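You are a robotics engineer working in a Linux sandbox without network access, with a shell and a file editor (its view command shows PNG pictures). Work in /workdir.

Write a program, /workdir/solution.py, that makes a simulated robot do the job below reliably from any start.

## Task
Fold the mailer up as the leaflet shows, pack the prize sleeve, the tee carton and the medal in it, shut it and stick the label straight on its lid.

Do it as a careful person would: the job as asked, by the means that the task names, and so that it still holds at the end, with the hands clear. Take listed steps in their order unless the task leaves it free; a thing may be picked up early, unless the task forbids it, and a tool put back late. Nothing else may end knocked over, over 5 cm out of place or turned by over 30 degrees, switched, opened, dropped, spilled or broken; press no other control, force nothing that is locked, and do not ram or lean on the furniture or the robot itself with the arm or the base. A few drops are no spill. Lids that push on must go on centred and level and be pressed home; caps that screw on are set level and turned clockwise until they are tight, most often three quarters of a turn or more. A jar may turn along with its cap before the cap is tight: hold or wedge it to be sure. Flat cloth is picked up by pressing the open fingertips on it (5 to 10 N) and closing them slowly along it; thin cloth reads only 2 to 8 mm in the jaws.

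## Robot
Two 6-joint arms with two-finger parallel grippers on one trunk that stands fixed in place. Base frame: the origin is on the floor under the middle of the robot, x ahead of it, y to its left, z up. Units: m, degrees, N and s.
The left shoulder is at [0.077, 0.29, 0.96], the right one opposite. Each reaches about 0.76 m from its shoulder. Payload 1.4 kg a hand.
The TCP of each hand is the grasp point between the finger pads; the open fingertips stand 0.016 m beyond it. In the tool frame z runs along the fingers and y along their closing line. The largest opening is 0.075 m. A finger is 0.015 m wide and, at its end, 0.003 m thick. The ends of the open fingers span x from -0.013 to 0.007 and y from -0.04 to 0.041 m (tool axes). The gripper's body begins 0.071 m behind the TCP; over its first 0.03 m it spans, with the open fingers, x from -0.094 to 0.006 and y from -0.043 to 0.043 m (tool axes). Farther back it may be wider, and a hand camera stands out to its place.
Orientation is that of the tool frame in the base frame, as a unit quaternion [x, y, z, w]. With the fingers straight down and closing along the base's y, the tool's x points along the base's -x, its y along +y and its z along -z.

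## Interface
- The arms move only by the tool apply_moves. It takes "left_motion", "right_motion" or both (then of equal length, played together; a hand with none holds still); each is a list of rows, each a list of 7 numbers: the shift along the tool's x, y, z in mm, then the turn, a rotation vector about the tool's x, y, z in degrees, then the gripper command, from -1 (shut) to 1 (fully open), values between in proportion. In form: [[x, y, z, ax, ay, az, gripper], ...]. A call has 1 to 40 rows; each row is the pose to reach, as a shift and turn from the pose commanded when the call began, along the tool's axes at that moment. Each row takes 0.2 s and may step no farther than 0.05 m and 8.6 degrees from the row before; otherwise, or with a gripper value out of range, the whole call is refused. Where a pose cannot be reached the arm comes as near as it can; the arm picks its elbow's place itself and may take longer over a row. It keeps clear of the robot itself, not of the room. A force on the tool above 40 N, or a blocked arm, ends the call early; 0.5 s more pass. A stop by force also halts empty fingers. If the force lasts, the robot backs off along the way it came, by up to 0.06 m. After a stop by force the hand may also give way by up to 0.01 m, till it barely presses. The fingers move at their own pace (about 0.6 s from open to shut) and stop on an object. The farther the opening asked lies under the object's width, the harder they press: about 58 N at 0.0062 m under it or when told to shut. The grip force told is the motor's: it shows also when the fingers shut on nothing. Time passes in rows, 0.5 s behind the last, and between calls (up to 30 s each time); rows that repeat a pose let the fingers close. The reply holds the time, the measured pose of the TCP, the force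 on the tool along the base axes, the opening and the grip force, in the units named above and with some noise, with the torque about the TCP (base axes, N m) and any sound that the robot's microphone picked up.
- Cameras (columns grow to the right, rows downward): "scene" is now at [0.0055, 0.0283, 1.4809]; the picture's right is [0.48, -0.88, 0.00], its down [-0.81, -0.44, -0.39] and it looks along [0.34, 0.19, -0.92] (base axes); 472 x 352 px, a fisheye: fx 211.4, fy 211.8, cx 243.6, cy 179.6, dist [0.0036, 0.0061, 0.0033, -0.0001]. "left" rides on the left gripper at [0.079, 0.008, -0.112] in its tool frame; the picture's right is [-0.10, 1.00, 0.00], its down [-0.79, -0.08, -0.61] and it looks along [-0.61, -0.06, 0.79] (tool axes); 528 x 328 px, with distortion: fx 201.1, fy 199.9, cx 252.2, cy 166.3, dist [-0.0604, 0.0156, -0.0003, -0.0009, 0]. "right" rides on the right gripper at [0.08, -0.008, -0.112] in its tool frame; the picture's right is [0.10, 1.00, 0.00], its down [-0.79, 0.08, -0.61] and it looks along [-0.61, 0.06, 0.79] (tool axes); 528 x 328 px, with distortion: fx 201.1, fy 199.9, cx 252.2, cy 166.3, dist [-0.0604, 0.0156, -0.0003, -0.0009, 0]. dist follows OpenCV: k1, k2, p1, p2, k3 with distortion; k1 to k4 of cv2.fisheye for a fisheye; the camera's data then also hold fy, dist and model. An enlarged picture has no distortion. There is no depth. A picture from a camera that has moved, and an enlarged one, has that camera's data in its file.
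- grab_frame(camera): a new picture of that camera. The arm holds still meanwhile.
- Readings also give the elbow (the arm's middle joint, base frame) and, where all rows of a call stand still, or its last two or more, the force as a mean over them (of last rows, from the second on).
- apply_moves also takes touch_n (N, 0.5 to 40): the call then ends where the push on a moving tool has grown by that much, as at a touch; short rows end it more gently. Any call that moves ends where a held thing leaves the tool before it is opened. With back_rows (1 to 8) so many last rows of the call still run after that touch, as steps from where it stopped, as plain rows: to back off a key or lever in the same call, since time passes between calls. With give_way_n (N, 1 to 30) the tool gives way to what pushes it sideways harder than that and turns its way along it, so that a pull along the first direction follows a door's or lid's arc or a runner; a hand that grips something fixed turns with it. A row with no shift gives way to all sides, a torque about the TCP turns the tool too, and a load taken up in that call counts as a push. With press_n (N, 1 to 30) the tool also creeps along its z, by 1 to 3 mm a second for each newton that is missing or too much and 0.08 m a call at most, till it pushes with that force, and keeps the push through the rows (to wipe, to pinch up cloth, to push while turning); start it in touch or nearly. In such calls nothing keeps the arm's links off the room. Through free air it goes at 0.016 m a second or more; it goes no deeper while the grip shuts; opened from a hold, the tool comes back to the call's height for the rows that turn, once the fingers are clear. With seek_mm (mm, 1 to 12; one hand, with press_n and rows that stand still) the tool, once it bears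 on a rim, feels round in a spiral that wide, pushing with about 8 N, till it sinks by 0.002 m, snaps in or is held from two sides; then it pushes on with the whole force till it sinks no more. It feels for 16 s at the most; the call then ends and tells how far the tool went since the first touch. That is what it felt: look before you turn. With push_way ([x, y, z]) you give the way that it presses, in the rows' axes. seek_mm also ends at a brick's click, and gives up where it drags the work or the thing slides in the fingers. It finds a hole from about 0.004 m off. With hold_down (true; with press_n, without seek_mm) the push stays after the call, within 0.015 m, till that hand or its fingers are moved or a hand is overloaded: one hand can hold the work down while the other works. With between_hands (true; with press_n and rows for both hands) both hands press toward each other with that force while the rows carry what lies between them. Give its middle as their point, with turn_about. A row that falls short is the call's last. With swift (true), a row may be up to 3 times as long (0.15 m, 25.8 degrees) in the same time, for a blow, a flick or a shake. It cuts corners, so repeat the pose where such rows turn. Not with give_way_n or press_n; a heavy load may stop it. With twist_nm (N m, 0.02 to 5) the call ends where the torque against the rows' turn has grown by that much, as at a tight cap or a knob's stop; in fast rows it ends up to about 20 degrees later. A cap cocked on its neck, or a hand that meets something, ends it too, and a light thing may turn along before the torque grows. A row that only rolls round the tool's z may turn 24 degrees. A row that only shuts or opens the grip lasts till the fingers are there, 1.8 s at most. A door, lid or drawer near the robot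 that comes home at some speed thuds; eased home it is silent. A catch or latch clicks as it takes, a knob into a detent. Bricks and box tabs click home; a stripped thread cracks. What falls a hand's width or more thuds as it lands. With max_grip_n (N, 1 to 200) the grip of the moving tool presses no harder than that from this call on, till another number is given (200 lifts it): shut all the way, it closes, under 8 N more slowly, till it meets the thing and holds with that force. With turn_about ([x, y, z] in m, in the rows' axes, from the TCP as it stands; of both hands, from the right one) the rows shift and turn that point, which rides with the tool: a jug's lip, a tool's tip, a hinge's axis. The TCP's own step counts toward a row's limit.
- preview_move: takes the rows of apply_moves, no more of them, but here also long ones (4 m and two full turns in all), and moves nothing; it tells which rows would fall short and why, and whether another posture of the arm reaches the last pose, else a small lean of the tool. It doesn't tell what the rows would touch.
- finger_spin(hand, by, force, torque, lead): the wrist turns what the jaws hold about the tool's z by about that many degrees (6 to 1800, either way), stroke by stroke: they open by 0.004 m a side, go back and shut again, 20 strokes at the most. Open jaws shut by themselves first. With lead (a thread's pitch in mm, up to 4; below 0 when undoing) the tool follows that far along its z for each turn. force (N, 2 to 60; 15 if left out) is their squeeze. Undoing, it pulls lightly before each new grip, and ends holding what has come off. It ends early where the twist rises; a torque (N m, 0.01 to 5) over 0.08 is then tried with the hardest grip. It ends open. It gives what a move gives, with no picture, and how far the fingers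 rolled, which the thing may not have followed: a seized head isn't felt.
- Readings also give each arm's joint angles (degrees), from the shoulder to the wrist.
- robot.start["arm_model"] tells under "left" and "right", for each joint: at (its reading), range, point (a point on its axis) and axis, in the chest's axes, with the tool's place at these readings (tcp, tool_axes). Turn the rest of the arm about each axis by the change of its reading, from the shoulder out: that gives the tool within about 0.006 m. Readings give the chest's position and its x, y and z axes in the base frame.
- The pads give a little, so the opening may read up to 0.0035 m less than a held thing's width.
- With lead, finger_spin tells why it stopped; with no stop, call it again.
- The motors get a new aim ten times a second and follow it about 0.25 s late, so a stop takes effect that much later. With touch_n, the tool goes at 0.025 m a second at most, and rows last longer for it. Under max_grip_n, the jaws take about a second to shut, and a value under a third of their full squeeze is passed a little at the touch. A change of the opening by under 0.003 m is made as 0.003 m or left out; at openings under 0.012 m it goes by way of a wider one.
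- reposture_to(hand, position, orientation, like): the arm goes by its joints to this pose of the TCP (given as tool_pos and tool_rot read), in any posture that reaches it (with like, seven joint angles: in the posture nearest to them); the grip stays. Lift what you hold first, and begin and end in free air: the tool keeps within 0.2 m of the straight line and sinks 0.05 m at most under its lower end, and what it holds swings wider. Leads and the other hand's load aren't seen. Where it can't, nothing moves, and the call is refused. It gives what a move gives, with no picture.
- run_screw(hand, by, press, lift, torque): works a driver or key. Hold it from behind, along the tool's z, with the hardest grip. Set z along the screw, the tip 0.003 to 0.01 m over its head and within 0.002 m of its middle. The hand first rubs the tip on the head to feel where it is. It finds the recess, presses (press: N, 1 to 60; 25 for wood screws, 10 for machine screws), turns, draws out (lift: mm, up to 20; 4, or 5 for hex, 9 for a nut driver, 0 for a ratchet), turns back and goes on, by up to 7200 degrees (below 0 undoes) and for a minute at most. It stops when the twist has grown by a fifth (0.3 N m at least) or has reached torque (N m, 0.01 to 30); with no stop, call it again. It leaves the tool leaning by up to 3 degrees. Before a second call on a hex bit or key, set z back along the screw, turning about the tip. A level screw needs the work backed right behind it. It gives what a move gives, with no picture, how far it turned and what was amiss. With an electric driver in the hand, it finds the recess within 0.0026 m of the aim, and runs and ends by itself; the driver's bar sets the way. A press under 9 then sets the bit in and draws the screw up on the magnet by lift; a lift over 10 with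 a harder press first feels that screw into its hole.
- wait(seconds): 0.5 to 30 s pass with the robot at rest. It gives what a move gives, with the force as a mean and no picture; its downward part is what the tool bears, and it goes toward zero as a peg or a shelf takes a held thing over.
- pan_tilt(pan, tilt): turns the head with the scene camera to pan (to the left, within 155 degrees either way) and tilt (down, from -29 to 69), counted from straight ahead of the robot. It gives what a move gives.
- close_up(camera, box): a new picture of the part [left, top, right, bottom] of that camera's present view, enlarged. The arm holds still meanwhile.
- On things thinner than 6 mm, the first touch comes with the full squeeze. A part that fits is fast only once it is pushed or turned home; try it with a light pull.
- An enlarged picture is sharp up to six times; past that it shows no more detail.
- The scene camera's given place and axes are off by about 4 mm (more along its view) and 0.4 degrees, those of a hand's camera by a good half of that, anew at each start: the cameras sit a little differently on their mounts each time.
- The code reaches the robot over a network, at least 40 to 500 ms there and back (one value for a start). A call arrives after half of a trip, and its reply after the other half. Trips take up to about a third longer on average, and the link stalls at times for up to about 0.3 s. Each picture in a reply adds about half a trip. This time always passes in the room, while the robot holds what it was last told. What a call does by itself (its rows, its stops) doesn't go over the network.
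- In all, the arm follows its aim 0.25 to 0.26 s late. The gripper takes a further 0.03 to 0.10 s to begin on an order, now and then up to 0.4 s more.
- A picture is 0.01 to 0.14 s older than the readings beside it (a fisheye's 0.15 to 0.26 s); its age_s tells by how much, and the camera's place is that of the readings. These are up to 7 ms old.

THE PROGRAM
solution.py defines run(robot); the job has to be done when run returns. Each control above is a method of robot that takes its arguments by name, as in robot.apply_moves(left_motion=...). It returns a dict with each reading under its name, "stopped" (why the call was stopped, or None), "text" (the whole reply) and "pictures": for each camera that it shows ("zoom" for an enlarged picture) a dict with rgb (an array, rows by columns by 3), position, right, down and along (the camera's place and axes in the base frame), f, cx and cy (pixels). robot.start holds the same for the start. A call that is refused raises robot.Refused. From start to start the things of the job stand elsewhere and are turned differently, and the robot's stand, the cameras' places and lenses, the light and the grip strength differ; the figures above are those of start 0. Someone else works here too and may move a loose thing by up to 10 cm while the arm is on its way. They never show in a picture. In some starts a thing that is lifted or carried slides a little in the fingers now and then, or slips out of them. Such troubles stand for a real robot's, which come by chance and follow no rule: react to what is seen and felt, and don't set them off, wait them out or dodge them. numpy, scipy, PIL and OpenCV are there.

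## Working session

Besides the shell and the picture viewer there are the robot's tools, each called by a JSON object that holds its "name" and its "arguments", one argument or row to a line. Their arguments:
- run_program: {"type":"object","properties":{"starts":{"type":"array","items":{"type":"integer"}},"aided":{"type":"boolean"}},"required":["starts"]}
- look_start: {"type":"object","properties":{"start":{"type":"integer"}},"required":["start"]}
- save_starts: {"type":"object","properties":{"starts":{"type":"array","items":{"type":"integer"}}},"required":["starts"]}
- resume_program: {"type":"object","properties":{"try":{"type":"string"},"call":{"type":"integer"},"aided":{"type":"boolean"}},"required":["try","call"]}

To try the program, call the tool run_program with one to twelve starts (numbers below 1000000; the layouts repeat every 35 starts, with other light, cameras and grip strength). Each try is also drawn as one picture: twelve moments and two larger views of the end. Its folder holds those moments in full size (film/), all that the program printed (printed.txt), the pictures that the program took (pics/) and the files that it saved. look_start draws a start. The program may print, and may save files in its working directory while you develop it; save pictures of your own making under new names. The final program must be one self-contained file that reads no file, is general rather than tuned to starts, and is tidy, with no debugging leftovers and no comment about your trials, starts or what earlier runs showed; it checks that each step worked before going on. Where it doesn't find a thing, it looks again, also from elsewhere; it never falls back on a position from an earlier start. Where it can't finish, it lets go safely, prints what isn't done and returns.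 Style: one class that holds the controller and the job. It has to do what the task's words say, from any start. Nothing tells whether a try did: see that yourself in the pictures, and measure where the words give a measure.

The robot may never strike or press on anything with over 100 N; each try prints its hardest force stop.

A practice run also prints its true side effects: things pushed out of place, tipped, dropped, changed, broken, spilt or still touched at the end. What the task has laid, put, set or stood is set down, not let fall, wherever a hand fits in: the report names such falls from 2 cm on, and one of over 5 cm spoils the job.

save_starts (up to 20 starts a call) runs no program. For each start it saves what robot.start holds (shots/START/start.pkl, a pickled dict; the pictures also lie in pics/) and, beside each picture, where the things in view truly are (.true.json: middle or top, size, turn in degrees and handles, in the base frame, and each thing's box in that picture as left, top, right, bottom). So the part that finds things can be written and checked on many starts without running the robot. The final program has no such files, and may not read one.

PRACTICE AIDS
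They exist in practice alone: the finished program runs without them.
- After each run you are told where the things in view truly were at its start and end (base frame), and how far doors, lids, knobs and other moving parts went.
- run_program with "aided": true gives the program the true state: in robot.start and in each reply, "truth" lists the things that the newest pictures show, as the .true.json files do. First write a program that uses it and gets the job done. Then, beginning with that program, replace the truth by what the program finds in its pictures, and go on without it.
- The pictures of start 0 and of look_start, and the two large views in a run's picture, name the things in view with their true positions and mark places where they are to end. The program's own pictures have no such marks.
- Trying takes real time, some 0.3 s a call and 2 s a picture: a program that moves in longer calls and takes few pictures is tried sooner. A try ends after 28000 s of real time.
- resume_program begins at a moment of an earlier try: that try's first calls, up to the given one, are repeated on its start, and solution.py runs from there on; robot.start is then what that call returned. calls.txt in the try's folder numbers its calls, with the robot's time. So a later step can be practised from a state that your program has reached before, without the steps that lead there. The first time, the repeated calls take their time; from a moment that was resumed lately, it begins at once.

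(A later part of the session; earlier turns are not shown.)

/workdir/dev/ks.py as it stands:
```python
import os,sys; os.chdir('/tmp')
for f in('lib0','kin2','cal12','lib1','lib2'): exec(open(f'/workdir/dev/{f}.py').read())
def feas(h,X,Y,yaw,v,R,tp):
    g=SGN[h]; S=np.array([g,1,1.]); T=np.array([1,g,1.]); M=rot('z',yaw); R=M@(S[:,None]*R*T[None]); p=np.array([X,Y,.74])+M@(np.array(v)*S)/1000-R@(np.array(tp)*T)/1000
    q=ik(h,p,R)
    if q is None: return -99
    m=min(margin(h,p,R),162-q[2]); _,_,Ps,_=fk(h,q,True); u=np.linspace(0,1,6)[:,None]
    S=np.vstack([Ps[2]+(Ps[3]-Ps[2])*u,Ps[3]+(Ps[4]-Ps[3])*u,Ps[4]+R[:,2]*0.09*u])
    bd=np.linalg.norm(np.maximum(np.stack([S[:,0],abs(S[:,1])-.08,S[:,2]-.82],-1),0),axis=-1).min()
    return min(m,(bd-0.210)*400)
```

```bash
cd /workdir && cat dev/lib2.py
```

```text
SGN={'right':1,'left':-1}; OTHER={'right':'left','left':'right'}; KP=np.array([80,80,80,10,10,10.])
def ori(az=0,fwd=0,side=0,yaw=0):
    """own-side orientation: camera azimuth, tip pointing away by fwd, pointing across by side"""
    return rot('z',yaw)@rot('x',fwd)@rot('y',side)@tool((0,0,-1),(cd(az),sd(az),0))
def FP(w): return (0,w/2,16)
def FM(w): return (0,-w/2,16)
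def dn(f): return (0,0,-f)
class D2(Dev):
    dz={'left':0,'right':0}
    def err(s,h,q):
        e=super().err(h,q); e[2]+=s.dz[h]/1000; return e
    def box(s):
        m=s.truth.get('mailer')
        if m: s.O=np.array([*m['centre'][:2],.74]); s.M=rot('z',m['yaw'])
    def aim(s,h,v,R,w,tp,F=None):
        g=SGN[h]; S=np.array([g,1,1.]); T=np.array([1,g,1.]); R=s.M@(S[:,None]*R*T[None]); tp=R@(np.array(tp)*T)/1000
        p,R=s.toread(h,s.W(np.array(v)*S)-tp,R)
        if F is not None and ik(h,p,R) is not None:
            q=ik(h,p,R); _,_,Ps,As=fk(h,q,True); p,R=fk(h,q+np.degrees(np.cross(As,p+tp-Ps)@(s.M@(np.array(F)*S))/KP))
        return p,R,None if w is None else w/37.5-1
    def m(s,h,*l,**k): return s.m2({h:l},**k)
    def m2(s,paths,**k):
        k.setdefault('turn',8.4); return s.move({h:[s.aim(h,*x) for x in l] for h,l in paths.items()},**k)
    def servo(s,h,v,R,w,tp,n=4,tol=1.5,gain=1.0,cap=45,**k):
        """push on until the readings show the tool point at v"""
        p,Rt,g=s.aim(h,v,R,w,tp); qt=ik(h,p,Rt)
        for i in range(n):
            if np.linalg.norm(s.at(h,tp)-v)<tol: break
            pn,Rn=fk(h,ik(h,*s.cmd[h])+gain*(qt-ik(h,*s.read(h))))
            if np.linalg.norm(pn-p)>cap/1000: break
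            s.go(h,pn,Rn,step=0.012,**k)
    def load(s,h,tp=TIP):
        q=ik(h,*s.read(h)); p,R,Ps,As=fk(h,q,True); J=np.cross(As,p+R@(np.array(tp)*[1,SGN[h],1])/1000-Ps); t=KP*np.radians(ik(h,*s.cmd[h])-q); W=1/np.array([4,8,8,1,1,1.])
        return s.M.T@np.linalg.lstsq(J*W[:,None],t*W,rcond=None)[0]*[SGN[h],1,1]
    def at(s,h,tp=TIP): return s.tip(h,np.array(tp)*[1,SGN[h],1])*[SGN[h],1,1]
    def F(s,h): return s.M.T@np.array(s.last[h+'_ft_force'])*[SGN[h],1,1]
    def Tq(s,h): return s.M.T@np.array(s.last[h+'_wrist_torque'])*[1,SGN[h],SGN[h]]
    def w(s,h): return s.last[h+'_width']*1000
    def say(s,tag,h,tp=TIP): log(f'[{s.n}] {tag} {h[0]} at',s.at(h,tp),'F',s.F(h),'load',s.load(h,tp),'w',round(s.w(h),1))
    def ang(s,names,cam='scene',tag=None,v=(0,0,20),half=30):
        if cam=='scene':
            if s.cam is None: s.cam=s.frame('scene')
            c=s.zoom('scene',s.cam,s.W(v),half)
        else: c=s.frame(cam)
        if tag: cv2.imwrite(f'v_{s.n:03d}_{tag}.png',c['rgb'][:,:,::-1])
        T={SHORT.get(t['name'][7:]):t.get('now') for t in s.last.get('truth',[])}
        return ' '.join(f'{n}={T.get(n)}' for n in names.split() if n in T)
    def look(s,tag=None,cam='scene',v=(0,0,20),half=45):
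        a=s.ang(' '.join(SHORT.values()),cam,tag,v,half); m=s.truth.get('mailer'); log(f'[{s.n}] look {tag}',a,'| box',s.M.T@(np.array(m['centre'])-s.O)*1000,m['yaw'],m['tilt'])
    def park(s,*hs):
        P={}
        for h in hs:
            p,R=s.cmd[h]; g=SGN[h]
            P[h]=[(np.r_[p[:2],max(p[2],0.87)],R,None),(np.array([0.28,-0.34*g,0.97]),rot('z',g*35)@DOWN,None)]
        s.move(P,step=0.045,turn=8.4)
    def drag(s,h,v,X,Y,yaw,R=None):
        R=ori(-30,5,10) if R is None else R; v=np.array([*v,2.7])
        s.m(h,(v+UP*60,R,60,TIP),(v+UP*8,R,60,TIP),step=0.04); v[2]=0; s.m(h,(v,R,60,TIP),(v,R,60,TIP,dn(3)),(v,R,60,TIP,dn(9)),step=0.008)
        O0,y0=s.O.copy(),np.degrees(np.arctan2(s.M[1,0],s.M[0,0])); P=[]
        for u in np.linspace(0,1,6)[1:]:
            s.O=O0+(np.array([X,Y,.74])-O0)*u; s.M=rot('z',y0+(yaw-y0)*u); d=s.M.T@(np.array([X,Y,.74])-O0); d*=3.5/(np.linalg.norm(d)+1e-4)
            P.append(s.aim(h,v,R,60,TIP,(d[0]*SGN[h],d[1],-9)))
        s.move({h:P},step=0.012,hold=1); s.m(h,(v+UP*10,R,60,TIP),(v+UP*70,R,60,TIP))
    def hold(s,h,xy,R,f=15,w=0,z=2.7):
        s.m(h,((*xy,70),R,w,TIP),((*xy,z+8),R,w,TIP),step=0.045); s.m(h,((*xy,z-3),R,w,TIP),((*xy,z-3),R,w,TIP,dn(3)),step=0.006); s.m(h,((*xy,z-3),R,w,TIP,dn(f)),step=0.02)
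def pinch(b,h,E,out,lean,tops,F=18,sq=11,cl=10,tag=None,names='F B L Lbe Rbe Lw Rw Ri Li Rt Lt Ro Lo Rfe Lfe'):
    """E: landing point of the outer finger, out: direction from the inner to the outer finger"""
    out=np.array([*out,0.]); ax=np.cross(out,UP); cam=np.array([1.,0,0]) if abs(out[1])>.5 else np.array([0,-1.,0])
    R0=tool(-UP,cam)@rot('y',-lean); R=lambda a:rot(ax,a)@R0; A,B=(FM,FP) if R0[:,1]@out>0 else (FP,FM); lev=-2.0; E=np.array([*E,0.])
    b.m(h,(E+UP*50,R(lev),75,B(75)),(E+UP*10,R(lev),75,B(75)),step=0.045,max_grip_n=200)
    mid=E-out*37.5-UP; b.m(h,(mid,R(lev),75,TIP),(mid,R(lev),75,TIP,dn(3)),step=0.005)
    b.m(h,(mid,R(lev),75,TIP,dn(F)),step=0.015,hold=1)
    w=75-cl; b.m(h,(mid,R(lev),w,TIP,dn(F)),hold=1)
    b.grip[h]=-1; b.call('apply_moves',**{h+'_motion':[[0,0,0,0,0,0,-1]]},max_grip_n=sq)
    w=b.w(h); a0=b.at(h,A(w)); a0[2]=0; w0=w
    for a in tops:
        b.m(h,(a0,R(lev+a),0,A(w),dn(F)),turn=2 if a<15 else 3); w=b.w(h)
        if tag: log(f'[{b.n}]  a',a,b.ang(names,h,f'{tag}{a}'),f'w {w:.1f}',b.at(h,A(w)),b.at(h,B(w)))
        if w<w0-8-a*.3: log('slipped'); break
    return a0,lambda a:R(lev+a),A
def unpinch(b,h,a0,R,A,a):
    b.m(h,(a0,R(a),75,A(75),dn(12)),hold=1); b.m(h,(a0,R(a),75,A(75)),(a0+UP*60,R(a/2),75,A(75)),max_grip_n=200)
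def lift(b,h,dz=70):
    p=b.at(h); R=b.M.T@b.true(h)[1]; g=SGN[h]; R=np.array([g,1,1.])[:,None]*R*np.array([1,g,1.])[None]
    b.m(h,(p,R,None,TIP),(p+UP*dz,R,None,TIP),step=0.03)
X1=np.array([1.,0,0]); Y1=np.array([0,1.,0])
def wallf(s,th):
    """hinge point, radial, inner normal of front (s=-1) or back (s=1) wall"""
    return np.array([0,49.*s,1.4]),np.array([0,s*cd(th),sd(th)]),np.array([0,-s*sd(th),cd(th)])
def wallgrip(th,x,r,lean):
    o,rr,n=wallf(-1,th); return o+X1*x+rr*r,ori(0,90-th,lean)
def eargrip(s,th,ph,e,r,psi,cam):
    o,rr,n=wallf(s,th); ee=X1*cd(ph)+n*sd(ph)
    return o+X1*80+rr*r+ee*e,tool(-(ee*cd(psi)+rr*sd(psi)),cam*(ee*sd(psi)-rr*cd(psi)))
def chain3(a,b,c,r):
    d=lambda t:np.array([cd(t),0,sd(t)]); return np.array([83.3,0,1.4])+57*d(a)+6.9*d(a+b)+r*d(a+b+c)
def seq(a,b,st): 
    a,b=np.array(a,float),np.array(b,float); n=int(np.max(np.abs(b-a))/st)+1; return [a+(b-a)*(i+1)/n for i in range(n)]
def carry(b,h,v,R,X,Y,yaw,f=1):
    O0,y0=b.O.copy(),np.degrees(np.arctan2(b.M[1,0],b.M[0,0])); P=[]
    for u in np.linspace(0,1,6)[1:]:
        b.O=O0+(np.array([X,Y,.74])-O0)*u; b.M=rot('z',y0+(yaw-y0)*u); P.append(b.aim(h,v,R,0,TIP,dn(f)))
    b.move({h:P},step=0.012,turn=4,hold=2)
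def goto(b,h,v,R,w,tp,**k):
    """joint-space move"""
    p,Rt,g=b.aim(h,v,R,w,tp); q0,q1=ik(h,*b.cmd[h]),ik(h,p,Rt)
    if q0 is None or q1 is None: raise RuntimeError('no ik')
    n=int(np.abs(q1-q0).max()/12)+1
    b.move({h:[(*fk(h,q0+(q1-q0)*(i+1)/n),g) for i in range(n)]},step=0.048,turn=8.4,**k)
def slide(b,X,Y,yaw,f=5):
    y0=np.degrees(np.arctan2(b.M[1,0],b.M[0,0])); d=(yaw-y0+180)%360-180; C0=b.W((0,15,0)); C1=np.array([X,Y,.74])+rot('z',yaw)@[0,.015,0]; O,M=b.O,b.M
    b.O=np.array([0,0,.74]); b.M=rot('z',-90); loc=lambda p:b.M.T@(p-b.O)*1000
    def pt(h,u): return loc(C0+(C1-C0)*u+rot('z',d*(u-.5))@[0,-.1*SGN[h],0])*[SGN[h],1,1]
    R=lambda h,u:rot('z',d*(u-.5)*SGN[h])@ori(-50,10,15); H=('left','right')
    b.m2({h:[(pt(h,0)+UP*90,R(h,0),0,TIP),(pt(h,0)+UP*10,R(h,0),0,TIP)] for h in H},step=0.04)
    b.m2({h:[(pt(h,0),R(h,0),0,TIP),(pt(h,0),R(h,0),0,TIP,dn(f))] for h in H},step=0.006,hold=1)
    off={h:b.at(h)-pt(h,0) for h in H}; U=np.linspace(0,1,9)
    unit=lambda v:v/(np.linalg.norm(v)+3)
    b.m2({h:[(pt(h,u)+off[h]*[1,1,0],R(h,u),0,TIP,unit(pt(h,u+.1)-pt(h,u))*.7*f+dn(f)) for u in U] for h in H},step=0.012,hold=2)
    for h in H: b.say('slid',h); log('   want',pt(h,1)+off[h])
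    b.m2({h:[(b.at(h)*[1,1,0],R(h,1),0,TIP,dn(f)),(b.at(h)*[1,1,0],R(h,1),0,TIP),(b.at(h)+UP*90,R(h,1),0,TIP)] for h in H},step=0.03)
    b.O,b.M=O,M
def setf(b,x,y,yaw): b.O=np.array([x,y,.74]); b.M=rot('z',yaw)
def shift(b,h,name,X,Y,yaw,z):
    """item frame: long axis along y"""
    t=b.truth[name]; x,y=t['centre'][:2]; rad=np.degrees(np.arctan2(y+.3*SGN[h],x-.06)); a=(t['yaw']-rad+90)%180-90+rad-90; O,M=b.O,b.M
    R=ori(-90,28,0); setf(b,x,y,a); goto(b,h,(0,-20,90),R,70,TIP); b.m(h,((0,0,z),R,70,TIP),hold=1); b.m(h,((0,0,z),R,0,TIP),hold=5,max_grip_n=10); b.say('item',h)
    b.m(h,((0,0,z+30),R,0,TIP)); setf(b,X,Y,yaw); b.m(h,((0,0,z+30),R,0,TIP),((0,0,z+5),R,0,TIP)); b.m(h,((0,0,z),R,0,TIP,dn(1)),hold=2,step=0.004)
    b.m(h,((0,0,z),R,70,TIP),hold=2); b.m(h,((0,0,100),R,70,TIP),max_grip_n=200); b.O,b.M=O,M
def wing(th,ph,e,r,psi,cam,L=0):
    o,rr,n=wallf(1,th); o=o+rr*57.3; _,rr,n=wallf(1,th+L); ee=X1*cd(ph)+n*sd(ph)
    return o+X1*72+rr*r+ee*e,tool(-(ee*cd(psi)+rr*sd(psi)),cam*(ee*sd(psi)-rr*cd(psi)))
def resync(b,h): b.call('wait',seconds=0.5); b.cmd[h]=b.read(h)
def two(xi,zi,xo,zo,f=(0,0),fwd=28,y=-4):
    w=np.hypot(xo-xi,zo-zi); return (xi,y,zi),rot('y',np.degrees(np.arctan2(zi-zo,xo-xi)))@ori(-90,fwd,0),w,FP(w),(f[0],0,f[1])
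def behind(a,t,c,ln,w,f,fwd=28,y=-4):
    T=a+t+c; n=np.array([-sd(T),0,cd(T)]); off=np.interp(T,[120,200],[5,1.5])
    return chain3(a,t,c,33)-n*off+Y1*y,rot('y',ln)@ori(-90,fwd,0),w,FP(w),n*f
def swing(b,h,G,a0,a1,up,dwell=6,tag=None):
    """G(ph) -> point, R"""
    v,R=G(a0[0]); R=G(a0[1])[1]; goto(b,h,v-R[:,2]*up+UP*50,R,36,TIP); b.m(h,(v-R[:,2]*up,R,36,TIP),(v,R,36,TIP),hold=1); b.m(h,(*G(a0[1]),0,TIP),hold=2,max_grip_n=200); b.say('grip',h)
    b.m(h,*[(*G(a),0,TIP,dn(1)) for a in seq(a0[1],a1,8)],hold=2); b.look(tag,h); b.call('wait',seconds=dwell)
    v,R=G(88); b.m(h,*[(*G(a),0,TIP) for a in seq(a1,88,8)],(v,R,20,TIP),(v,R,20,TIP),(v-R[:,2]*30+UP*25,R,20,TIP),(v-R[:,2]*50+UP*80,R,20,TIP)); b.look(None,h)
def takefront(b,h,th=86):
    v,R=wallgrip(th,44,36,30); goto(b,h,v-R[:,2]*30+UP*50,R,40,TIP); b.m(h,(v-R[:,2]*30,R,40,TIP),(v,R,40,TIP),(v,R,40,TIP),(v,R,0,TIP),hold=2,max_grip_n=200); b.say('front',h); return v,R
def dropfront(b,h,v,R):
    b.m(h,(v,R,0,TIP),(v,R,30,TIP),(v,R,30,TIP),(v-R[:,2]*40+UP*30,R,30,TIP)); b.park(h)

def die(xi,zi,be,fx,fz,xo=87,fwd=28): return two(xi,zi,xo,zi-(xo-xi)*np.tan(np.radians(be)),(fx,fz),fwd)
def roll(b,h,tag=None):
    def beh(a,t,c,r,ln,w,f):
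        T=a+t+c; n=np.array([-sd(T),0,cd(T)]); return chain3(a,t,c,r)-n*np.interp(T,[120,200],[5,1.5])-Y1*4,rot('y',ln)@ori(-90,28,0),w,FP(w),n*f
    K=[(20,1,15,33,45,36,0),(32,1,15,33,45,42,0),(60,3,16,26,35,46,1.3),(88,8,20,18,30,38,2.2),(90,30,25,15,32,31,3.5)]
    v0,R0,w,tp,_=beh(*K[0]); b.m(h,(v0+[45,0,60],R0,w,tp),(v0+[35,0,10],R0,w,tp),(v0,R0,w,tp),hold=1)
    b.m(h,*[beh(*k) for k0,k1 in zip(K,K[1:]) for k in seq(k0,k1,8)],hold=1); b.say('up',h,FP(b.w(h))); b.look(tag and 'up',h); b.box()
    K=[(67,72,34,-2,-3),(66,60,30,-2,-7),(65,46,20,-1.5,-8)]
    b.m(h,*[die(*k) for k0,k1 in zip(K,K[1:]) for k in seq(k0,k1,3)],hold=2,step=0.01,turn=3); b.say('mid',h,FP(b.w(h))); b.look(tag and 'mid',h)
    K=[K[-1],(58,30,8,-1,-6),(53,10,-1,-1,-3)]
    b.m(h,*[die(*k) for k0,k1 in zip(K,K[1:]) for k in seq(k0,k1,4)],hold=2,step=0.01,turn=3); b.say('low',h,FP(b.w(h))); b.look(tag and 'low',h)
    R=rot('y',-1)@ori(-90,28,0)
    b.m(h,*[((86,-4,9),R,w,FM(w),dn(1)) for w in (28,22,16,10)],hold=2,max_grip_n=45); b.say('close',h,FP(b.w(h))); b.look(tag and 'c',h)
    b.m(h,((80,-4,9),R,0,TIP),hold=3,max_grip_n=20); b.say('shut',h)
def latch(b,h,tag):
    R=lambda ln:rot('y',ln)@ori(-90,28,0); W=lambda be:(9+38*sd(be))/cd(be)
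    r=b.m(h,*[((75.5,-4,9),R(-be),0,FP(W(be)),(1,0,-8)) for be in range(4,19,2)],hold=3); b.say('lean',h,FP(b.w(h))); b.look(tag and 'lean',h)
    b.m(h,((75,-4,9),R(-18),30,FP(22)),((80,-4,14),R(0),60,TIP),((80,-10,85),R(0),60,TIP),max_grip_n=200); b.look(None,h)
def side(b,h,X,Y,first,tag=None):
    o=OTHER[h]; v,Rv=takefront(b,o,88); carry(b,o,v,Rv,X,Y,-90,0); b.m(o,(v,Rv,0,TIP,dn(12)),hold=1); b.look(); b.box()
    goto(b,h,(180,-22,110),ori(-90,20,0),75,TIP)
    for tops in((3,10,20,28),(4,14,24,30)):
        a0,Rp,A=pinch(b,h,(206,-22),(1,0),20,tops,F=18,sq=13,cl=8)
        unpinch(b,h,a0,Rp,A,tops[-1]); b.look(None,h); b.box()
    R=lambda t:rot('y',90-t)@ori(-90,15,0); B=FM(40)
    b.m(h,((225,-15,60),R(45),40,B),((215,-15,12),R(35),40,B)); b.m(h,((208,-15,3),R(35),40,B),((180,-15,3),R(35),40,B),step=0.007,hold=1)
    b.m(h,(chain3(0,8,27,33)-Y1*15,R(35),0,TIP),step=0.008,hold=2); b.say('grip',h)
    if not 0.1<b.w(h)<5: return
    K=[(0,8,27),(30,15,25),(60,12,20),(80,10,15)]
    b.m(h,*[(chain3(*k,33)-Y1*15,R(k.sum()),0,TIP,dn(1.5)) for k0,k1 in zip(K,K[1:]) for k in seq(k0,k1,6)],hold=2); b.look(None,h)
    k=(38,6,16); b.m(h,*[(chain3(*k,33)-Y1*15,R(k.sum()),0,TIP) for k in seq(K[-1],k,6)])
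    b.m(h,(chain3(*k,33)-Y1*15,R(62),40,TIP),(chain3(*k,33)-Y1*15,R(62),40,TIP),(chain3(*k,90)-Y1*15,R(62),40,TIP)); b.look(None,h); b.box()
    if first:
        b.m(o,(v,Rv,0,TIP),(v,Rv,30,TIP),(v,Rv,30,TIP),(v-Rv[:,2]*40+UP*60,Rv,30,TIP))
        G=lambda th:eargrip(1,th,82,28,32,46,1); v,R=G(78); goto(b,o,v+UP*70,R,30,TIP); b.m(o,(v-R[:,2]*30,R,30,TIP),(v,R,30,TIP),(v,R,30,TIP),(v,R,0,TIP),hold=2,max_grip_n=200); b.say('ear',o)
        v,Rv=G(90); b.m(o,(*G(84),0,TIP,dn(4)),(v,Rv,0,TIP,dn(6)),hold=2); b.look(None,o)
    return finish(b,h,v,Rv,tag)
def finish(b,h,v,Rv,tag):
    o=OTHER[h]; O,M=b.O,b.M; b.box(); n0=b.clicks; roll(b,h,tag); O2,M2=b.O,b.M
    b.O,b.M=O,M; b.m(o,(v,Rv,0,TIP),(v,Rv,26,TIP),(v,Rv,26,TIP),(v-Rv[:,2]*25+UP*50,Rv,26,TIP),max_grip_n=200); b.park(o)
    b.O,b.M=O2,M2; latch(b,h,tag); b.park(h); b.look('sc'); b.box(); return b.clicks>n0
def pack(b,h,name,x,y,z,z0):
    t=b.truth[name]; cx,cy=t['centre'][:2]; rad=np.degrees(np.arctan2(cy+.3*SGN[h],cx-.06)); per=90 if name=='medal' else 180; a=(t['yaw']-rad+per/2)%per-per/2+rad-90; O,M=b.O,b.M
    R=ori(-90,30,0); setf(b,cx,cy,a); goto(b,h,(0,-20,90),R,72,TIP); b.m(h,((0,0,z),R,72,TIP),hold=1); b.say('at',h); b.m(h,((0,0,z),R,0,TIP),hold=5,max_grip_n=10); b.say('item',h); w=b.w(h); e=b.at(h)-[0,0,z]
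    b.m(h,((0,0,z+85),R,0,TIP)); b.O,b.M=O,M; v=np.array([x,y+e[1],z+z0+e[2]])
    goto(b,h,(210,-25,z+85),R,0,TIP); b.m(h,((x,-25,z+85),R,0,TIP),((*v[:2],z+75),R,0,TIP),hold=1); b.say('over',h); b.m(h,(v+UP*4,R,0,TIP),step=0.012); b.m(h,(v,R,0,TIP,dn(1.5)),hold=2,step=0.004); b.say('set',h)
    b.m(h,(v,R,w+7,TIP),hold=2); b.m(h,(v+[0,-10,90],R,w+7,TIP),max_grip_n=200); b.park(h); b.look(); t=b.truth[name]; b.box(); log(name,b.M.T@(np.array(t['centre'])-b.O)*1000,t['yaw']-b.truth['mailer']['yaw'])
def takeside(b,h):
    v,R=np.array([80,-27,42.]),ori(-90,30,0); goto(b,h,v+[0,-20,60],R,26,TIP); b.m(h,(v+UP*30,R,26,TIP),(v,R,26,TIP),(v,R,26,TIP),(v,R,0,TIP),hold=4,max_grip_n=20); b.m(h,(v,R,0,TIP,dn(6))); b.say('side',h); return v,R
def dropside(b,h,v,R):
    b.m(h,(v,R,0,TIP),(v,R,22,TIP),(v,R,22,TIP),(v+[0,-10,40],R,22,TIP),(v+[40,-40,90],R,22,TIP),max_grip_n=200); b.park(h)
def wingpath(y0=51.5,z=112):
    R=ori(0,0,45); P=lambda w:(-13,-w/2,16) if R[1,1]>0 else (-13,w/2,16)
    K=[(100,14,36),(99,0,36),(94,-14,36),(85,-22,36),(73,-25,36),(60,-24,34),(49,-21,28)]
    return [((x,y0+y,z),R,w,P(w)) for x,y,w in K],lambda w:((49,y0+1.5-w,z),R,w,P(w))
def foldwing(b,h,w=8):
    o=OTHER[h]; v,Rv=takeside(b,o); K,S=wingpath(); k=K[0]
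    goto(b,h,np.add(k[0],(45,0,40)),*k[1:]); b.m(h,k,hold=1); b.look('w0',h); b.m(h,*K[1:5],step=0.007,hold=1); b.say('w90',h,k[3]); b.look('w90',h); b.m(h,*K[5:],step=0.007,hold=1); b.look('w130',h)
    b.m(h,S(20),S(14),S(w),hold=3,max_grip_n=30); b.say('sq',h); b.look('sq',h); b.m(h,S(30),hold=1,max_grip_n=200); k=S(40); b.m(h,(np.add(k[0],(45,6,15)),*k[1:]),(np.add(k[0],(70,0,60)),*k[1:])); b.park(h); dropside(b,o,v,Rv); b.look('wing'); b.box()
def flapf(L,T,B=88):
    o,rr,_=wallf(1,B); o=o+rr*57.3; _,rl,nl=wallf(1,B+L); c=o+rl*94.3; _,rf,nf=wallf(1,B+L+T); return c,rl,nl,rf,nf
def flapgrip(L,T,x=25,r=28,lean=35):
    c,_,_,rf,_=flapf(L,T); return c+rf*r+X1*x,ori(0,88+L+T-90,lean)
def preflap(b,h):
    G=lambda L,T:flapgrip(L,T,25,28,45); v,R=G(-1,0); goto(b,h,v-R[:,2]*55,R,44,TIP); b.m(h,(v,R,44,TIP),(v,R,44,TIP),(v,R,0,TIP),hold=2,max_grip_n=200); b.say('flap',h); pass
    if not 0.1<b.w(h)<5: return
    b.m(h,*[(*G(*k),0,TIP,dn(4)) for k in seq((-1,0),(-11,97),6)],hold=2); b.say('flap',h); b.call('wait',seconds=15)
    v,R=G(0,60); b.m(h,*[(*G(*k),0,TIP,dn(1)) for k in seq((-11,97),(0,60),6)],(v,R,24,TIP),(v,R,24,TIP),(v-R[:,2]*60,R,24,TIP)); b.look('frest',h); b.box(); return True
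def corner(L,T,r,s,x=22,lam=40,B=90):
    c,rl,nl,rf,nf=flapf(L,T,B); Pf=c+rf*r-nf*1.4; d=c-rl*s-nl*1.4-Pf; w=np.linalg.norm(d); fw=np.degrees(np.arctan2(d[2],d[1]))
    if fw<0: fw=0; w=max(d[1]+4,38)
    return Pf+X1*x,ori(0,fw,lam),w,(7,w/2,16)
def close(b,h):
    k=corner(2,55,35,10); goto(b,h,k[0]+[45,0,45],*k[1:]); b.m(h,(k[0]+UP*25,*k[1:]),k,hold=1); b.look('c0',h)
    K=[(2,55,35,10),(10,100,35,11),(30,107,35,22),(55,110,35,30),(66,109,35,30)]
    for k0,k1 in zip(K,K[1:]):
        b.m(h,*[(*corner(*k),dn(1.5)) for k in seq(k0,k1,4)],hold=2); k=corner(*k1); b.say('c',h,k[3]); log('   want',k[0]); b.look(f'c{k1[0]}',h)
    R=k[1]
    def rear(L,w,f=2): c,rl,nl,_,_=flapf(L,0,90); return c-rl*30-nl*1.4+X1*22,R,w,(7,-w/2,16),dn(f)
    b.m(h,rear(66,48),rear(66,62),hold=2); b.look('rel',h)
    b.m(h,rear(72,62,3),rear(80,62,4),rear(90,62,5),hold=2,step=0.005); b.say('down',h,(7,-31,16)); b.look('down',h)
    b.m(h,rear(90,62,14),hold=3); b.look('press',h); b.call('wait',seconds=5); b.m(h,rear(90,62,0),(rear(90,62)[0]+[20,0,70],*rear(90,62)[1:4])); b.look('off',h); b.park(h)

def wingpose(ph,f,e=38,z=108,w=None):
    w=24+e*sd(max(ph,90)) if w is None else w; y0=50-7*max(cd(ph),0)*min(f/2.5,1); t=np.interp(ph,[60,120],[-3,0])
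    return np.array([72+e*cd(ph)+1.4*sd(ph),y0-e*sd(ph)+1.4*cd(ph)-t,z]),ori(0,0,45),w,(-13,w/2,16),(-f*sd(ph),-f*cd(ph),0)
def foldwing(b,h,w=8):
    o=OTHER[h]; v,Rv=takeside(b,o); k=wingpose(-35,0,44)
    goto(b,h,k[0]+(60,-30,30),*k[1:4]); b.m(h,(k[0]+(45,0,15),*k[1:4]),k,hold=1); b.look('w0',h)
    for a0,a1 in((-20,40),(40,90),(90,130)):
        b.m(h,*[wingpose(a,np.interp(a,[-20,10,100,130],[0,2.5,2.5,2])) for a in seq(a0,a1,8)],hold=1); k=wingpose(a1,2.5); b.say('w',h,k[3]); log('   want',k[0]); b.look(f'w{a1}',h)
    pe=180-np.degrees(np.arcsin((w-2.7)/38))
    b.m(h,wingpose(132,1,w=36),*[wingpose(a,0,w=2.7+38*sd(a)) for a in seq(132,pe,8)],hold=3,max_grip_n=15); b.say('sq',h,(-13,w/2,16)); b.look('sq',h)
    b.m(h,wingpose(140,0,w=36),wingpose(120,0),wingpose(90,0),wingpose(60,0),max_grip_n=200); k=wingpose(60,0); b.m(h,(k[0]+(60,0,30),*k[1:4])); b.look('rest',h); b.park(h); dropside(b,o,v,Rv); b.look('wing'); b.box()
def preflap(b,h):
    G=lambda L,T:flapgrip(L,T,25,28,45); v,R=G(0,0); goto(b,h,v-R[:,2]*75-Y1*60,R,44,TIP); b.m(h,(v-R[:,2]*65,R,44,TIP),hold=1); b.m(h,(v,R,44,TIP),(v,R,44,TIP),(v,R,0,TIP),hold=2,max_grip_n=200); b.say('flap',h); pass
    if not 0.1<b.w(h)<5: return
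    b.m(h,*[(*G(*k),0,TIP,dn(3)) for k in seq((0,0),(-7,95),6)],hold=2); b.say('flap',h); b.call('wait',seconds=5)
    v,R=G(0,55); b.m(h,*[(*G(*k),0,TIP,dn(1)) for k in seq((-7,95),(0,55),6)],(v,R,24,TIP),(v,R,24,TIP),(v-R[:,2]*80,R,24,TIP),hold=1); b.look('frest',h); b.box(); return True
def flaptip(L,T,r,fw,w,F,x=22,lam=40):
    c,rl,nl,rf,nf=flapf(L,T,90); P=c+rf*r-nf*1.4; u=np.array([0,49,58.7])-P; u/=np.linalg.norm(u)
    return P+X1*x,ori(0,fw,lam),w,(7,w/2,16),u*F[0]+np.cross(u,X1)*F[1]
def close(b,h):
    k=flaptip(0,50,34,0,54,(0,0)); goto(b,h,k[0]+[60,-10,60],*k[1:4]); b.m(h,(k[0]+[10,12,50],*k[1:4]),(k[0]+[0,8,16],*k[1:4]),hold=1); b.m(h,k,hold=1,step=0.006); b.look('c0',h)
    K=[(0,50,0,54,0,0),(0,56,0,54,3,0),(4,90,0,54,3.5,0),(22,116,0,50,3.5,1),(26,120,0,35,2.5,1),(50,120,20,35,1.5,1.3),(67,120,36,35,0,2)]
    for k0,k1 in zip(K,K[1:]):
        b.m(h,*[flaptip(k[0],k[1],34,k[2],k[3],k[4:]) for k in seq(k0,k1,4)],hold=2); k=flaptip(*k1[:2],34,*k1[2:4],k1[4:]); b.say('c',h,k[3]); log('   want',k[0]); b.look(f'c{k1[0]}',h)
    R=k[1]
    def rear(L,w,f=2): c,rl,nl,_,_=flapf(L,0,90); return c-rl*32-nl*1.4+X1*22,R,w,(7,-w/2,16),dn(f)
    b.m(h,rear(67,44),rear(67,54),rear(67,64),hold=2); b.look('rel',h)
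    b.m(h,rear(72,64,3),rear(80,64,4),rear(90,64,5),hold=2,step=0.005); b.say('down',h,(7,-32,16)); b.look('down',h)
    b.m(h,rear(90,64,12),hold=3); b.say('press',h,(7,-32,16)); b.look('press',h); b.call('wait',seconds=5); k=rear(90,64,0); b.m(h,k,(k[0]+[20,0,70],*k[1:4])); b.look('off',h); b.park(h)
def lidpush(b,h):
    def P(L,f=0,s=10): c,rl,nl,_,_=flapf(L,0,90); return c-rl*s-nl*(3 if L<40 else 1.4)+X1*22,ori(0,0,40),0,(7,0,16),nl*f
    k=P(-16); goto(b,h,k[0]+[95,-10,25],*k[1:4]); b.m(h,(k[0]+[60,0,10],*k[1:4]),k,hold=1); b.look('l0',h)
    for a0,a1 in((-16,15),(15,30),(30,66)):
        b.m(h,*[P(a,np.interp(a,[0,20],[0,1])) for a in seq(a0,a1,5)],hold=1); b.say('lid',h,(7,0,16)); log('   want',P(a1)[0]); b.look(f'l{a1}',h)
    k=P(30); b.m(h,P(45),k,(k[0]+[20,0,40],*k[1:4])); b.look('lrest',h); b.box()
def close(b,h):
    k=flaptip(38,50,38,10,56,(0,0)); b.m(h,(k[0]+[10,0,40],*k[1:4]),(k[0]+[0,0,12],*k[1:4]),hold=1); b.m(h,k,hold=1,step=0.006); b.say('c',h,k[3]); log('   want',k[0]); b.look('c0',h)
    K=[(38,50,38,10,56,0,0),(46,62,38,10,56,.4,.6),(46,90,37,10,56,2,1),(45,118,35,15,50,3,1),(45,120,34,17,35,2,1),(67,120,34,36,35,0,1.5)]
    for k0,k1 in zip(K,K[1:]):
        b.m(h,*[flaptip(*k[:5],k[5:]) for k in seq(k0,k1,4)],hold=2); k=flaptip(*k1[:5],k1[5:]); b.say('c',h,k[3]); log('   want',k[0]); b.look(f'c{k1[0]}_{k1[1]}',h)
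    R=k[1]
    def rear(L,w,f=1.5): c,rl,nl,_,_=flapf(L,0,90); return c-rl*32-nl*1.4+X1*22,R,w,(7,-w/2,16),dn(f)
    b.m(h,rear(67,44),rear(67,54),rear(67,64),hold=2); b.look('rel',h)
    b.m(h,rear(72,64,2),rear(80,64,3),rear(90,64,4),hold=2,step=0.005); b.say('down',h,(7,-32,16)); b.look('down',h)
    b.m(h,rear(90,64,12),hold=3); b.say('press',h,(7,-32,16)); b.look('press',h); b.call('wait',seconds=5); k=rear(90,64,0); b.m(h,k,(k[0]+[20,0,70],*k[1:4])); b.look('off',h); b.park(h)
def flaptip(L,T,r,fw,w,mt,ml,f,x=18,lam=40):
    c,rl,nl,rf,nf=flapf(L,T,90.8); P=c+rf*r-nf*1.4; a,d=(P-c)/1000,(P-[0,49,58.7])/1000
    F=np.linalg.solve([[-a[2],a[1]],[-d[2],d[1]]],[mt,ml])
    return P+X1*x,ori(0,fw,lam),w,(7,w/2,16),(0,F[0],F[1]-f)
def close(b,h):
    k=flaptip(0,50,38,15,64,0,0,0); goto(b,h,k[0]+[70,-10,35],*k[1:4]); b.m(h,(k[0]+[30,5,28],*k[1:4]),(k[0]+[0,6,10],*k[1:4]),hold=1); b.m(h,k,hold=1,step=0.006); b.say('c',h,k[3]); log('   want',k[0]); b.look('c0',h)
    K=[(0,50,38,15,64,0,0,0),(14,62,38,12,62,.06,.1,0),(19,90,37,5,58,.11,.14,0),(23,117,36,0,48,.12,.16,0),(25,120,35,0,35,0,0,4),(45,120,35,16,35,0,0,2.5),(66,120,35,36,35,0,0,2)]
    for k0,k1 in zip(K,K[1:]):
        b.m(h,*[flaptip(*k) for k in seq(k0,k1,4)],hold=2); k=flaptip(*k1); b.say('c',h,k[3]); log('   want',k[0],np.array(k[4])); b.look(f'c{k1[0]}_{k1[1]}',h)
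    R=k[1]
    def rear(L,w,f=1.5): c,rl,nl,_,_=flapf(L,0,90); return c-rl*32-nl*1.4+X1*18,R,w,(7,-w/2,16),dn(f)
    b.m(h,rear(67,44),rear(67,54),rear(67,64),hold=2); b.look('rel',h)
    b.m(h,rear(72,64,2),rear(80,64,3),rear(90,64,4),hold=2,step=0.005); b.say('down',h,(7,-32,16))
    b.m(h,rear(90,64,12),hold=3); b.say('press',h,(7,-32,16)); b.look('press',h); b.call('wait',seconds=5); k=rear(90,64,0); b.m(h,k,(k[0]+[20,0,70],*k[1:4])); b.look('off',h); b.park(h)
def close(b,h):
    k=flaptip(0,50,33,15,56,0,0,0); goto(b,h,k[0]+[70,-10,35],*k[1:4]); b.m(h,(k[0]+[30,5,28],*k[1:4]),(k[0]+[0,4,10],*k[1:4]),hold=1); b.m(h,k,hold=1,step=0.006,max_grip_n=20)
    K=[(0,50,33,15,56,0,0,0),(14,62,33,8,52,.06,.11,0),(17,88,32,0,48,.11,.15,0),(17,97,32,0,35,.12,.15,0),(20,122,34,0,30,.12,.2,.5),(24,130,33,0,27,.1,.25,1),(45,130,33,20,27,0,0,4),(65,130,33,40,27,0,0,2)]
    for k0,k1 in zip(K,K[1:]):
        b.m(h,*[flaptip(*k) for k in seq(k0,k1,4)],hold=2); k=flaptip(*k1); b.say('c',h,k[3]); log('   want',k[0],np.array(k[4]))
        if k1[1]>90: b.look(f'c{k1[0]}_{k1[1]}',h)
    R=k[1]
    def rear(L,w,f=1.5): c,rl,nl,_,_=flapf(L,0,90); return c-rl*32-nl*1.4+X1*18,R,w,(7,-w/2,16),dn(f)
    b.m(h,rear(66,36),rear(66,44),rear(66,54),rear(66,64),hold=2); b.look('rel',h)
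    b.m(h,rear(72,64,2),rear(80,64,3),rear(90,64,4),hold=2,step=0.005); b.say('down',h,(7,-32,16))
    b.m(h,rear(90,64,12),hold=3); b.say('press',h,(7,-32,16)); b.look('press',h); b.call('wait',seconds=5); k=rear(90,64,0); b.m(h,k,(k[0]+[20,0,70],*k[1:4])); b.look('off',h); b.park(h)
def close(b,h):
    k=flaptip(0,50,33,15,56,0,0,0); goto(b,h,k[0]+[70,-10,35],*k[1:4]); b.m(h,(k[0]+[30,5,28],*k[1:4]),(k[0]+[0,4,10],*k[1:4]),hold=1); b.m(h,k,hold=1,step=0.006,max_grip_n=20)
    K=[(0,50,33,15,56,0,0,0),(14,62,33,8,52,.06,.11,0),(17,88,32,0,48,.11,.15,0),(17,97,32,0,35,.12,.15,0),(19,118,33,0,29,.12,.2,0),(22,144,33,0,20,.05,.15,1)]
    b.m(h,*[flaptip(*k) for k0,k1 in zip(K,K[1:]) for k in seq(k0,k1,4)],hold=2); k=flaptip(*K[-1]); b.say('c',h,k[3]); log('   want',k[0],np.array(k[4])); b.look('sq',h)
    K=[K[-1],(45,144,34,22,20,0,0,5.5),(66,144,34,40,20,0,0,4.5)]
    b.m(h,*[flaptip(*k) for k0,k1 in zip(K,K[1:]) for k in seq(k0,k1,4)],hold=2); k=flaptip(*K[-1]); f=4.5
    for i in range(4):
        b.say('c',h,k[3]); log('   want',k[0],f); e=b.at(h,k[3])[2]-k[0][2]
        if e<2: break
        f+=min(e*.4,2.5); b.m(h,(*k[:4],dn(f)),hold=2)
    b.look('in',h); P=b.at(h,(7,-10,16)); log(P)
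    def rear(P,fw,w,f): return P,ori(0,fw,40),w,(7,-w/2,16),dn(f)
    b.m(h,*[rear(P,*k) for k in seq((40,20,3),(5,64,3),5)],hold=2); b.say('rel',h,(7,-32,16)); b.look('rel',h)
    def on(L): c,rl,nl,_,_=flapf(L,0,90); return c-rl*32-nl*1.4+X1*18
    b.m(h,rear(on(74),5,64,4),rear(on(82),0,64,5),rear(on(90),-3,64,5),hold=2,step=0.005); b.say('down',h,(7,-32,16)); b.look('down',h)
    b.m(h,rear(on(90),-3,64,12),hold=3); b.say('press',h,(7,-32,16)); b.call('wait',seconds=5); k=rear(on(90),-3,64,0); b.m(h,k,(k[0]+[20,0,70],*k[1:4])); b.look('off',h); b.park(h)
def close(b,h):
    k=flaptip(0,50,33,15,56,0,0,0); goto(b,h,k[0]+[70,-10,35],*k[1:4]); b.m(h,(k[0]+[30,5,28],*k[1:4]),(k[0]+[0,4,10],*k[1:4]),hold=1); b.m(h,k,hold=1,step=0.006,max_grip_n=20)
    K=[(0,50,33,15,56,0,0,0),(14,62,33,8,52,.06,.11,0),(17,88,32,0,48,.11,.15,0),(17,97,32,0,35,.12,.15,0),(21,125,32,0,25,.1,.2,0),(33,135,33,10,23,.06,.25,0),(52,135,34,26,25,0,0,4.5),(72,128,36,42,32,0,0,5.5)]
    b.m(h,*[flaptip(*k) for k0,k1 in zip(K,K[1:]) for k in seq(k0,k1,4)],hold=2); k=flaptip(*K[-1]); b.say('c',h,k[3]); log('   want',k[0],np.array(k[4]))
    b.look('in',h); P=b.at(h,(7,-16,16)); log(P)
    def rear(P,fw,w,f): return P,ori(0,fw,40),w,(7,-w/2,16),dn(f)
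    K=[(42,32,5),(10,40,4),(0,64,4)]
    b.m(h,*[rear(P,*k) for k0,k1 in zip(K,K[1:]) for k in seq(k0,k1,6)],hold=2); b.say('rel',h,(7,-32,16)); b.look('rel',h)
    for a in(2,5,8,11,14):
        b.m(h,rear(P+UP*a,0,64,1),hold=3); b.say('up',h,(7,-32,16)); b.look(None,h)
        b.m(h,rear(P-UP*14,0,64,3),hold=2,step=0.005); b.say('dn',h,(7,-32,16)); b.look(None,h)
        if b.at(h,(7,-32,16))[2]<P[2]-7: break
    Q=np.array([18,P[1]-6,57]); b.m(h,rear(Q,-3,64,12),hold=3,step=0.005); b.say('press',h,(7,-32,16)); b.look('press',h); b.call('wait',seconds=5); k=rear(Q,-3,64,0); b.m(h,k,(k[0]+[20,0,70],*k[1:4])); b.look('off',h); b.park(h)
```

```bash
cd /workdir && for f in e32 e33 e34 e39 e44 e46; do echo "## $f"; cat dev/$f.py; done; echo; cat dev/dry2.py; grep -n "def ori" -A4 dev/lib0.py dev/lib1.py dev/model.py
```

```text
## e32
def run(robot):
    b=D2(robot); h,o='left','right'; b.dz={'left':0,'right':-3}
    b.call('pan_tilt',pan=0,tilt=60); b.park(h,'right'); b.look(); 
    shift(b,h,'tee carton',.40,.47,-65,6); shift(b,h,'prize sleeve',.53,.44,-70,20); b.park(h); b.look(); b.box()
    for i in range(1):
        slide(b,0.43,0.06,-34); b.look('slide',h); b.box(); log(b.O)
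    b.park('right')
    goto(b,h,(40,-80,80),ori(0,0,15),75,TIP)
    for tops in((3,10,18,23),(4,12,18,24),(4,14,22,28),(4,14,22,30)):
        a0,Rp,A=pinch(b,h,(35,-111),(0,-1),15,tops,F=20,sq=15,cl=8)
        unpinch(b,h,a0,Rp,A,tops[-1]); b.look(None,h); b.box()
    ln=22; R=lambda th:ori(0,90-th,ln); B=FP(40); x=-32
    arc=lambda a,r:(x,-49-r*cd(a),1.4+r*sd(a))
    b.m(h,((x,-125,60),R(45),40,B),((x,-118,12),R(34),40,B)); b.m(h,((x,-112,4),R(34),40,B),((x,-82,4),R(34),40,B),step=0.007,hold=1); b.say('under',h,B); log(b.ang('F',h,'under'))
    b.m(h,(arc(34,32),R(34),0,TIP),step=0.008,hold=2); b.say('grip',h); b.look('grip',h)
    if not 0.1<b.w(h)<5: return
    def rotate(a0,a1,r,f=5):
        b.m(h,*[(arc(a,r),R(a),0,TIP,dn(f)) for a in seq(a0,a1,6)],hold=2)
        b.say(f'rot{a1}',h); log('   Tq',b.Tq(h)*100,b.ang('F B',h,f'r{a1}'))
    rotate(34,45,32,3); rotate(45,65,32,4); rotate(65,100,32,6); rotate(100,148,32,7); rotate(148,120,32,5); rotate(120,85,32,2)
    b.m(h,(arc(85,32),R(85),30,TIP),(arc(85,90),R(85),30,TIP)); b.look('rest',h); b.look('end')
## e33
def run(robot):
    b=D2(robot); h,o='left','right'; b.dz={'left':0,'right':-3}; b.look(); b.box()
    G=lambda th:wallgrip(th,-32,32,22)
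    b.m(h,(G(76)[0]+UP*50,G(76)[1],36,TIP),(*G(76),36,TIP),(*G(76),36,TIP),(*G(76),0,TIP),hold=2,max_grip_n=200)
    b.m(h,*[(*G(a),0,TIP,dn(6)) for a in seq(76,150,7)],hold=2); log(b.ang('F',h)); b.call('wait',seconds=20); log(b.ang('F',h))
    b.m(h,*[(*G(a),0,TIP,dn(2)) for a in seq(150,85,7)],(*G(85),30,TIP),(*G(85),30,TIP),(G(85)[0]+UP*70,G(85)[1],30,TIP)); b.look('rest',h); b.box()
    goto(b,h,(95,72,110),ori(-90,10,0),75,TIP)
    for tops in((3,10,20,30),(4,14,26,36)):
        a0,Rp,A=pinch(b,h,(129,72),(1,0),10,tops,F=15,sq=9,cl=8,tag='p',names='Lbe B')
        unpinch(b,h,a0,Rp,A,tops[-1]); b.look(None,h); b.box()
    E=lambda th,ph,psi,e=27,r=27:eargrip(1,th,ph,e,r,psi,1); R=E(0,40,8)[1]; B=FM(36)
    b.m(h,((140,74,60),R,36,B),((134,74,12),R,36,B)); b.m(h,((130,74,4),R,36,B),((108,74,4),R,36,B),step=0.007,hold=1); b.say('under',h,B); b.look('under',h)
    b.m(h,(*E(0,40,8,24,25),0,TIP),step=0.008,hold=2); b.say('grip',h); b.look('grip',h)
    if not 0.1<b.w(h)<5: return
    b.m(h,*[(*E(0,a,8,24,25),0,TIP,dn(3)) for a in seq(40,110,7)],hold=2); b.say('ear',h); b.look('ear',h); b.call('wait',seconds=8)
    b.m(h,*[(*E(0,a,8,24,25),0,TIP,dn(1)) for a in seq(110,65,7)],(*E(0,65,8,24,25),16,TIP),hold=1); b.look('rest',h); b.box()
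    E2=lambda th,ph:E(th,ph,38,30,29)
    b.m(h,(*E2(0,65),16,TIP),(*E2(0,65),16,TIP),(*E2(0,65),0,TIP),hold=2); b.say('grip',h); b.look('grip2',h)
    if not 0.1<b.w(h)<5: return
    b.m(h,*[(*E2(a,65),0,TIP,dn(4)) for a in seq(0,60,7)],hold=2); b.say('wall',h); b.look('w60',h)
    b.m(h,*[(*E2(a,65),0,TIP,dn(1)) for a in seq(60,35,7)]); carry(b,h,*E2(35,65),.42,.06,-70,0); b.look('c1',h)
    b.m(h,*[(*E2(a,65),0,TIP,dn(3)) for a in seq(35,50,7)]); carry(b,h,*E2(50,65),.41,.05,-100,1); b.look('c2',h)
    for k0,k1 in(((50,65),(85,25)),((85,25),(105,0)),((105,0),(146,0))):
        b.m(h,*[(*E2(*k),0,TIP,dn(6)) for k in seq(k0,k1,6)],hold=2); b.say('wall',h); b.look(f'w{k1[0]}',h)
    b.look('sc'); b.call('wait',seconds=20)
    b.m(h,*[(*E2(a,0),0,TIP,dn(2)) for a in seq(146,83,7)]); carry(b,h,*E2(83,0),.41,.05,-90,0); b.look('c3',h); b.look('sc')
## e34
def run(robot):
    b=D2(robot); h,o='left','right'; b.dz={'left':0,'right':-3}; b.look(); b.box()
    p=b.at(h); R=b.true(h)[1]; b.go(h,None,None,-.3,hold=2); b.go(h,b.cmd[h][0]-R[:,2]*.04+UP*.02); b.go(h,b.cmd[h][0]+UP*.05,hold=2); resync(b,h); b.look('free'); b.box()
    for h,o in(('left','right'),('right','left')):
        if h=='right':
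            v,R=takefront(b,o); carry(b,o,v,R,.41,.06,-76,0); dropfront(b,o,v,R); b.look(); b.box()
        goto(b,o,(135,0,110),ori(0,0,30),50,TIP); b.hold(o,(135,0),ori(0,0,30),12,w=50)
        swing(b,h,lambda ph:eargrip(1,np.interp(ph,[0,60],[83,76]),ph,30,30,38,1),(3,5),138,35,8,'be')
        swing(b,h,lambda ph:eargrip(-1,86,ph,29,33,100,-1),(-3,5),145,35,4,'fe')
        b.park(h); lift(b,o); b.park(o); b.look('ears'); b.box()
## e39
def run(robot):
    b=D2(robot); b.dz={'left':0,'right':-3}; b.look(); b.box()
    side(b,'left',.41,.04,True,1) and side(b,'right',.41,.06,False,1)
## e44
def run(robot):
    b=D2(robot); b.dz={'left':0,'right':-3}; o,h='left','right'; b.look(); b.box()
    pack(b,'left','prize sleeve',30,9,27,2.7); pack(b,'left','tee carton',-26,7,8,2.7); pack(b,'right','medal',22,7,8,20.7)
    foldwing(b,'left',14); foldwing(b,'right',10)
    if preflap(b,h): close(b,h)
    b.look('end')
## e46
def lab(b,tag,cam,v=(0,0,64),half=22):
    b.ang('',cam,tag,v,half)
    for t in b.last['truth']:
        if 'label' in t['name']: log(f'[{b.n}] {tag}',t['name'],b.M.T@(np.array(t['centre'])-b.O)*1000,{k:v for k,v in t.items() if k not in('name','centre','box')})
def run(robot):
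    b=D2(robot); b.dz={'left':0,'right':0}; o,h='left','right'; b.look(); b.box(); O,M=b.O,b.M
    setf(b,.602,-.17,-97); R=ori(0,60,0)
    goto(b,h,(0,-40,130),ori(-90,25,0),60,TIP,hold=2); lab(b,'top',h)
    goto(b,h,(0,-75,85),R,30,TIP); b.m(h,((0,-55,68),R,30,TIP),hold=2); lab(b,'pre',h)
    b.m(h,((0,-18,68),R,30,TIP),hold=2,step=0.01); b.say('in',h); lab(b,'in',h)
    b.m(h,((0,-23,65),R,0,TIP),hold=4,max_grip_n=200); b.say('grip',h); lab(b,'grip',h)
    b.m(h,((0,-21,85),R,0,TIP),hold=2,step=0.005); b.say('peel',h); lab(b,'peel',h)
    b.m(h,((0,-15,105),R,0,TIP),((0,-15,135),R,0,TIP),hold=2,step=0.006); b.say('peel',h); lab(b,'peel2',h); lab(b,'sc','scene',(0,0,90))
    b.O,b.M=O,M; goto(b,h,(20,-16,125),R,0,TIP,hold=2); lab(b,'over',h)
    b.m(h,((20,-16,92),R,0,TIP),((20,-21,78),R,0,TIP),((20,-23,67),R,0,TIP),hold=2,step=0.005); b.say('laid',h); lab(b,'laid',h); lab(b,'sc','scene',half=30)
    Ro=ori(0,0,40); goto(b,o,(10,22,110),Ro,0,TIP); b.m(o,((-15,22,68),Ro,0,(7,0,16)),hold=1); b.m(o,((-15,22,56),Ro,0,(7,0,16)),((-15,22,56),Ro,0,(7,0,16),dn(7)),hold=2,step=0.006); b.say('press',o); lab(b,'press',h)
    b.m(h,((20,-23,67),R,16,FP(16)),hold=3); lab(b,'open',h); b.m(h,((20,-50,70),R,16,FP(16)),((20,-85,85),R,16,FP(16)),hold=2,step=0.006); b.say('out',h); lab(b,'out',h)
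    b.park(h); lift(b,o); b.park(o); lab(b,'sc','scene',half=30)

# dry run with a stub robot that draws the program's own belief
import os,sys,pickle,json,glob,numpy as np,cv2
from scipy.spatial.transform import Rotation as Rot
src=open('/workdir/solution.py').read(); S=sys.argv[1]; st=pickle.load(open(f'/workdir/shots/{S}/start.pkl','rb'))
os.makedirs('/tmp/dry',exist_ok=True); os.chdir('/tmp/dry'); G={}; exec(compile(src,'/workdir/solution.py','exec'),G)
class R:
    class Refused(Exception): pass
    def __init__(s):
        s.s=dict(st); s.s['truth']=[t for f in glob.glob(f'/workdir/shots/{S}/pics/*.true.json') for t in json.load(open(f))['things']]; s.start=s.s; s.s['text']='time_s: click'; s.s['stopped']=None; s.n=0
    def apply_moves(s,**k):
        s.n+=1; s.s=dict(s.s)
        for h in('left','right'):
            rows=k.get(h+'_motion')
            if not rows: continue
            assert len(rows)<=40
            p=np.array(s.s[h+'_tool_pos']); R0=Rot.from_quat(s.s[h+'_tool_rot']); r=rows[-1]
            s.s[h+'_tool_pos']=list(p+R0.apply(r[:3])/1000); s.s[h+'_tool_rot']=list((R0*Rot.from_rotvec(np.radians(r[3:6]))).as_quat()); s.s[h+"_width"]=max((r[6]+1)*0.0375,0.002); n=len(rows)
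        s.s['time_s']+=n*0.2+0.7
        return s.s
    def other(s,**k):
        s.n+=1; s.s['time_s']+=k.get('seconds',.4); r=dict(s.s); c=k.get('camera','scene'); r['pictures']={'zoom' if 'box' in k else c:st['pictures'][c]}; return r
    def __getattr__(s,n): return s.other
r=R(); G['run'](r); print('calls',r.n,'time',round(r.s['time_s']))
```

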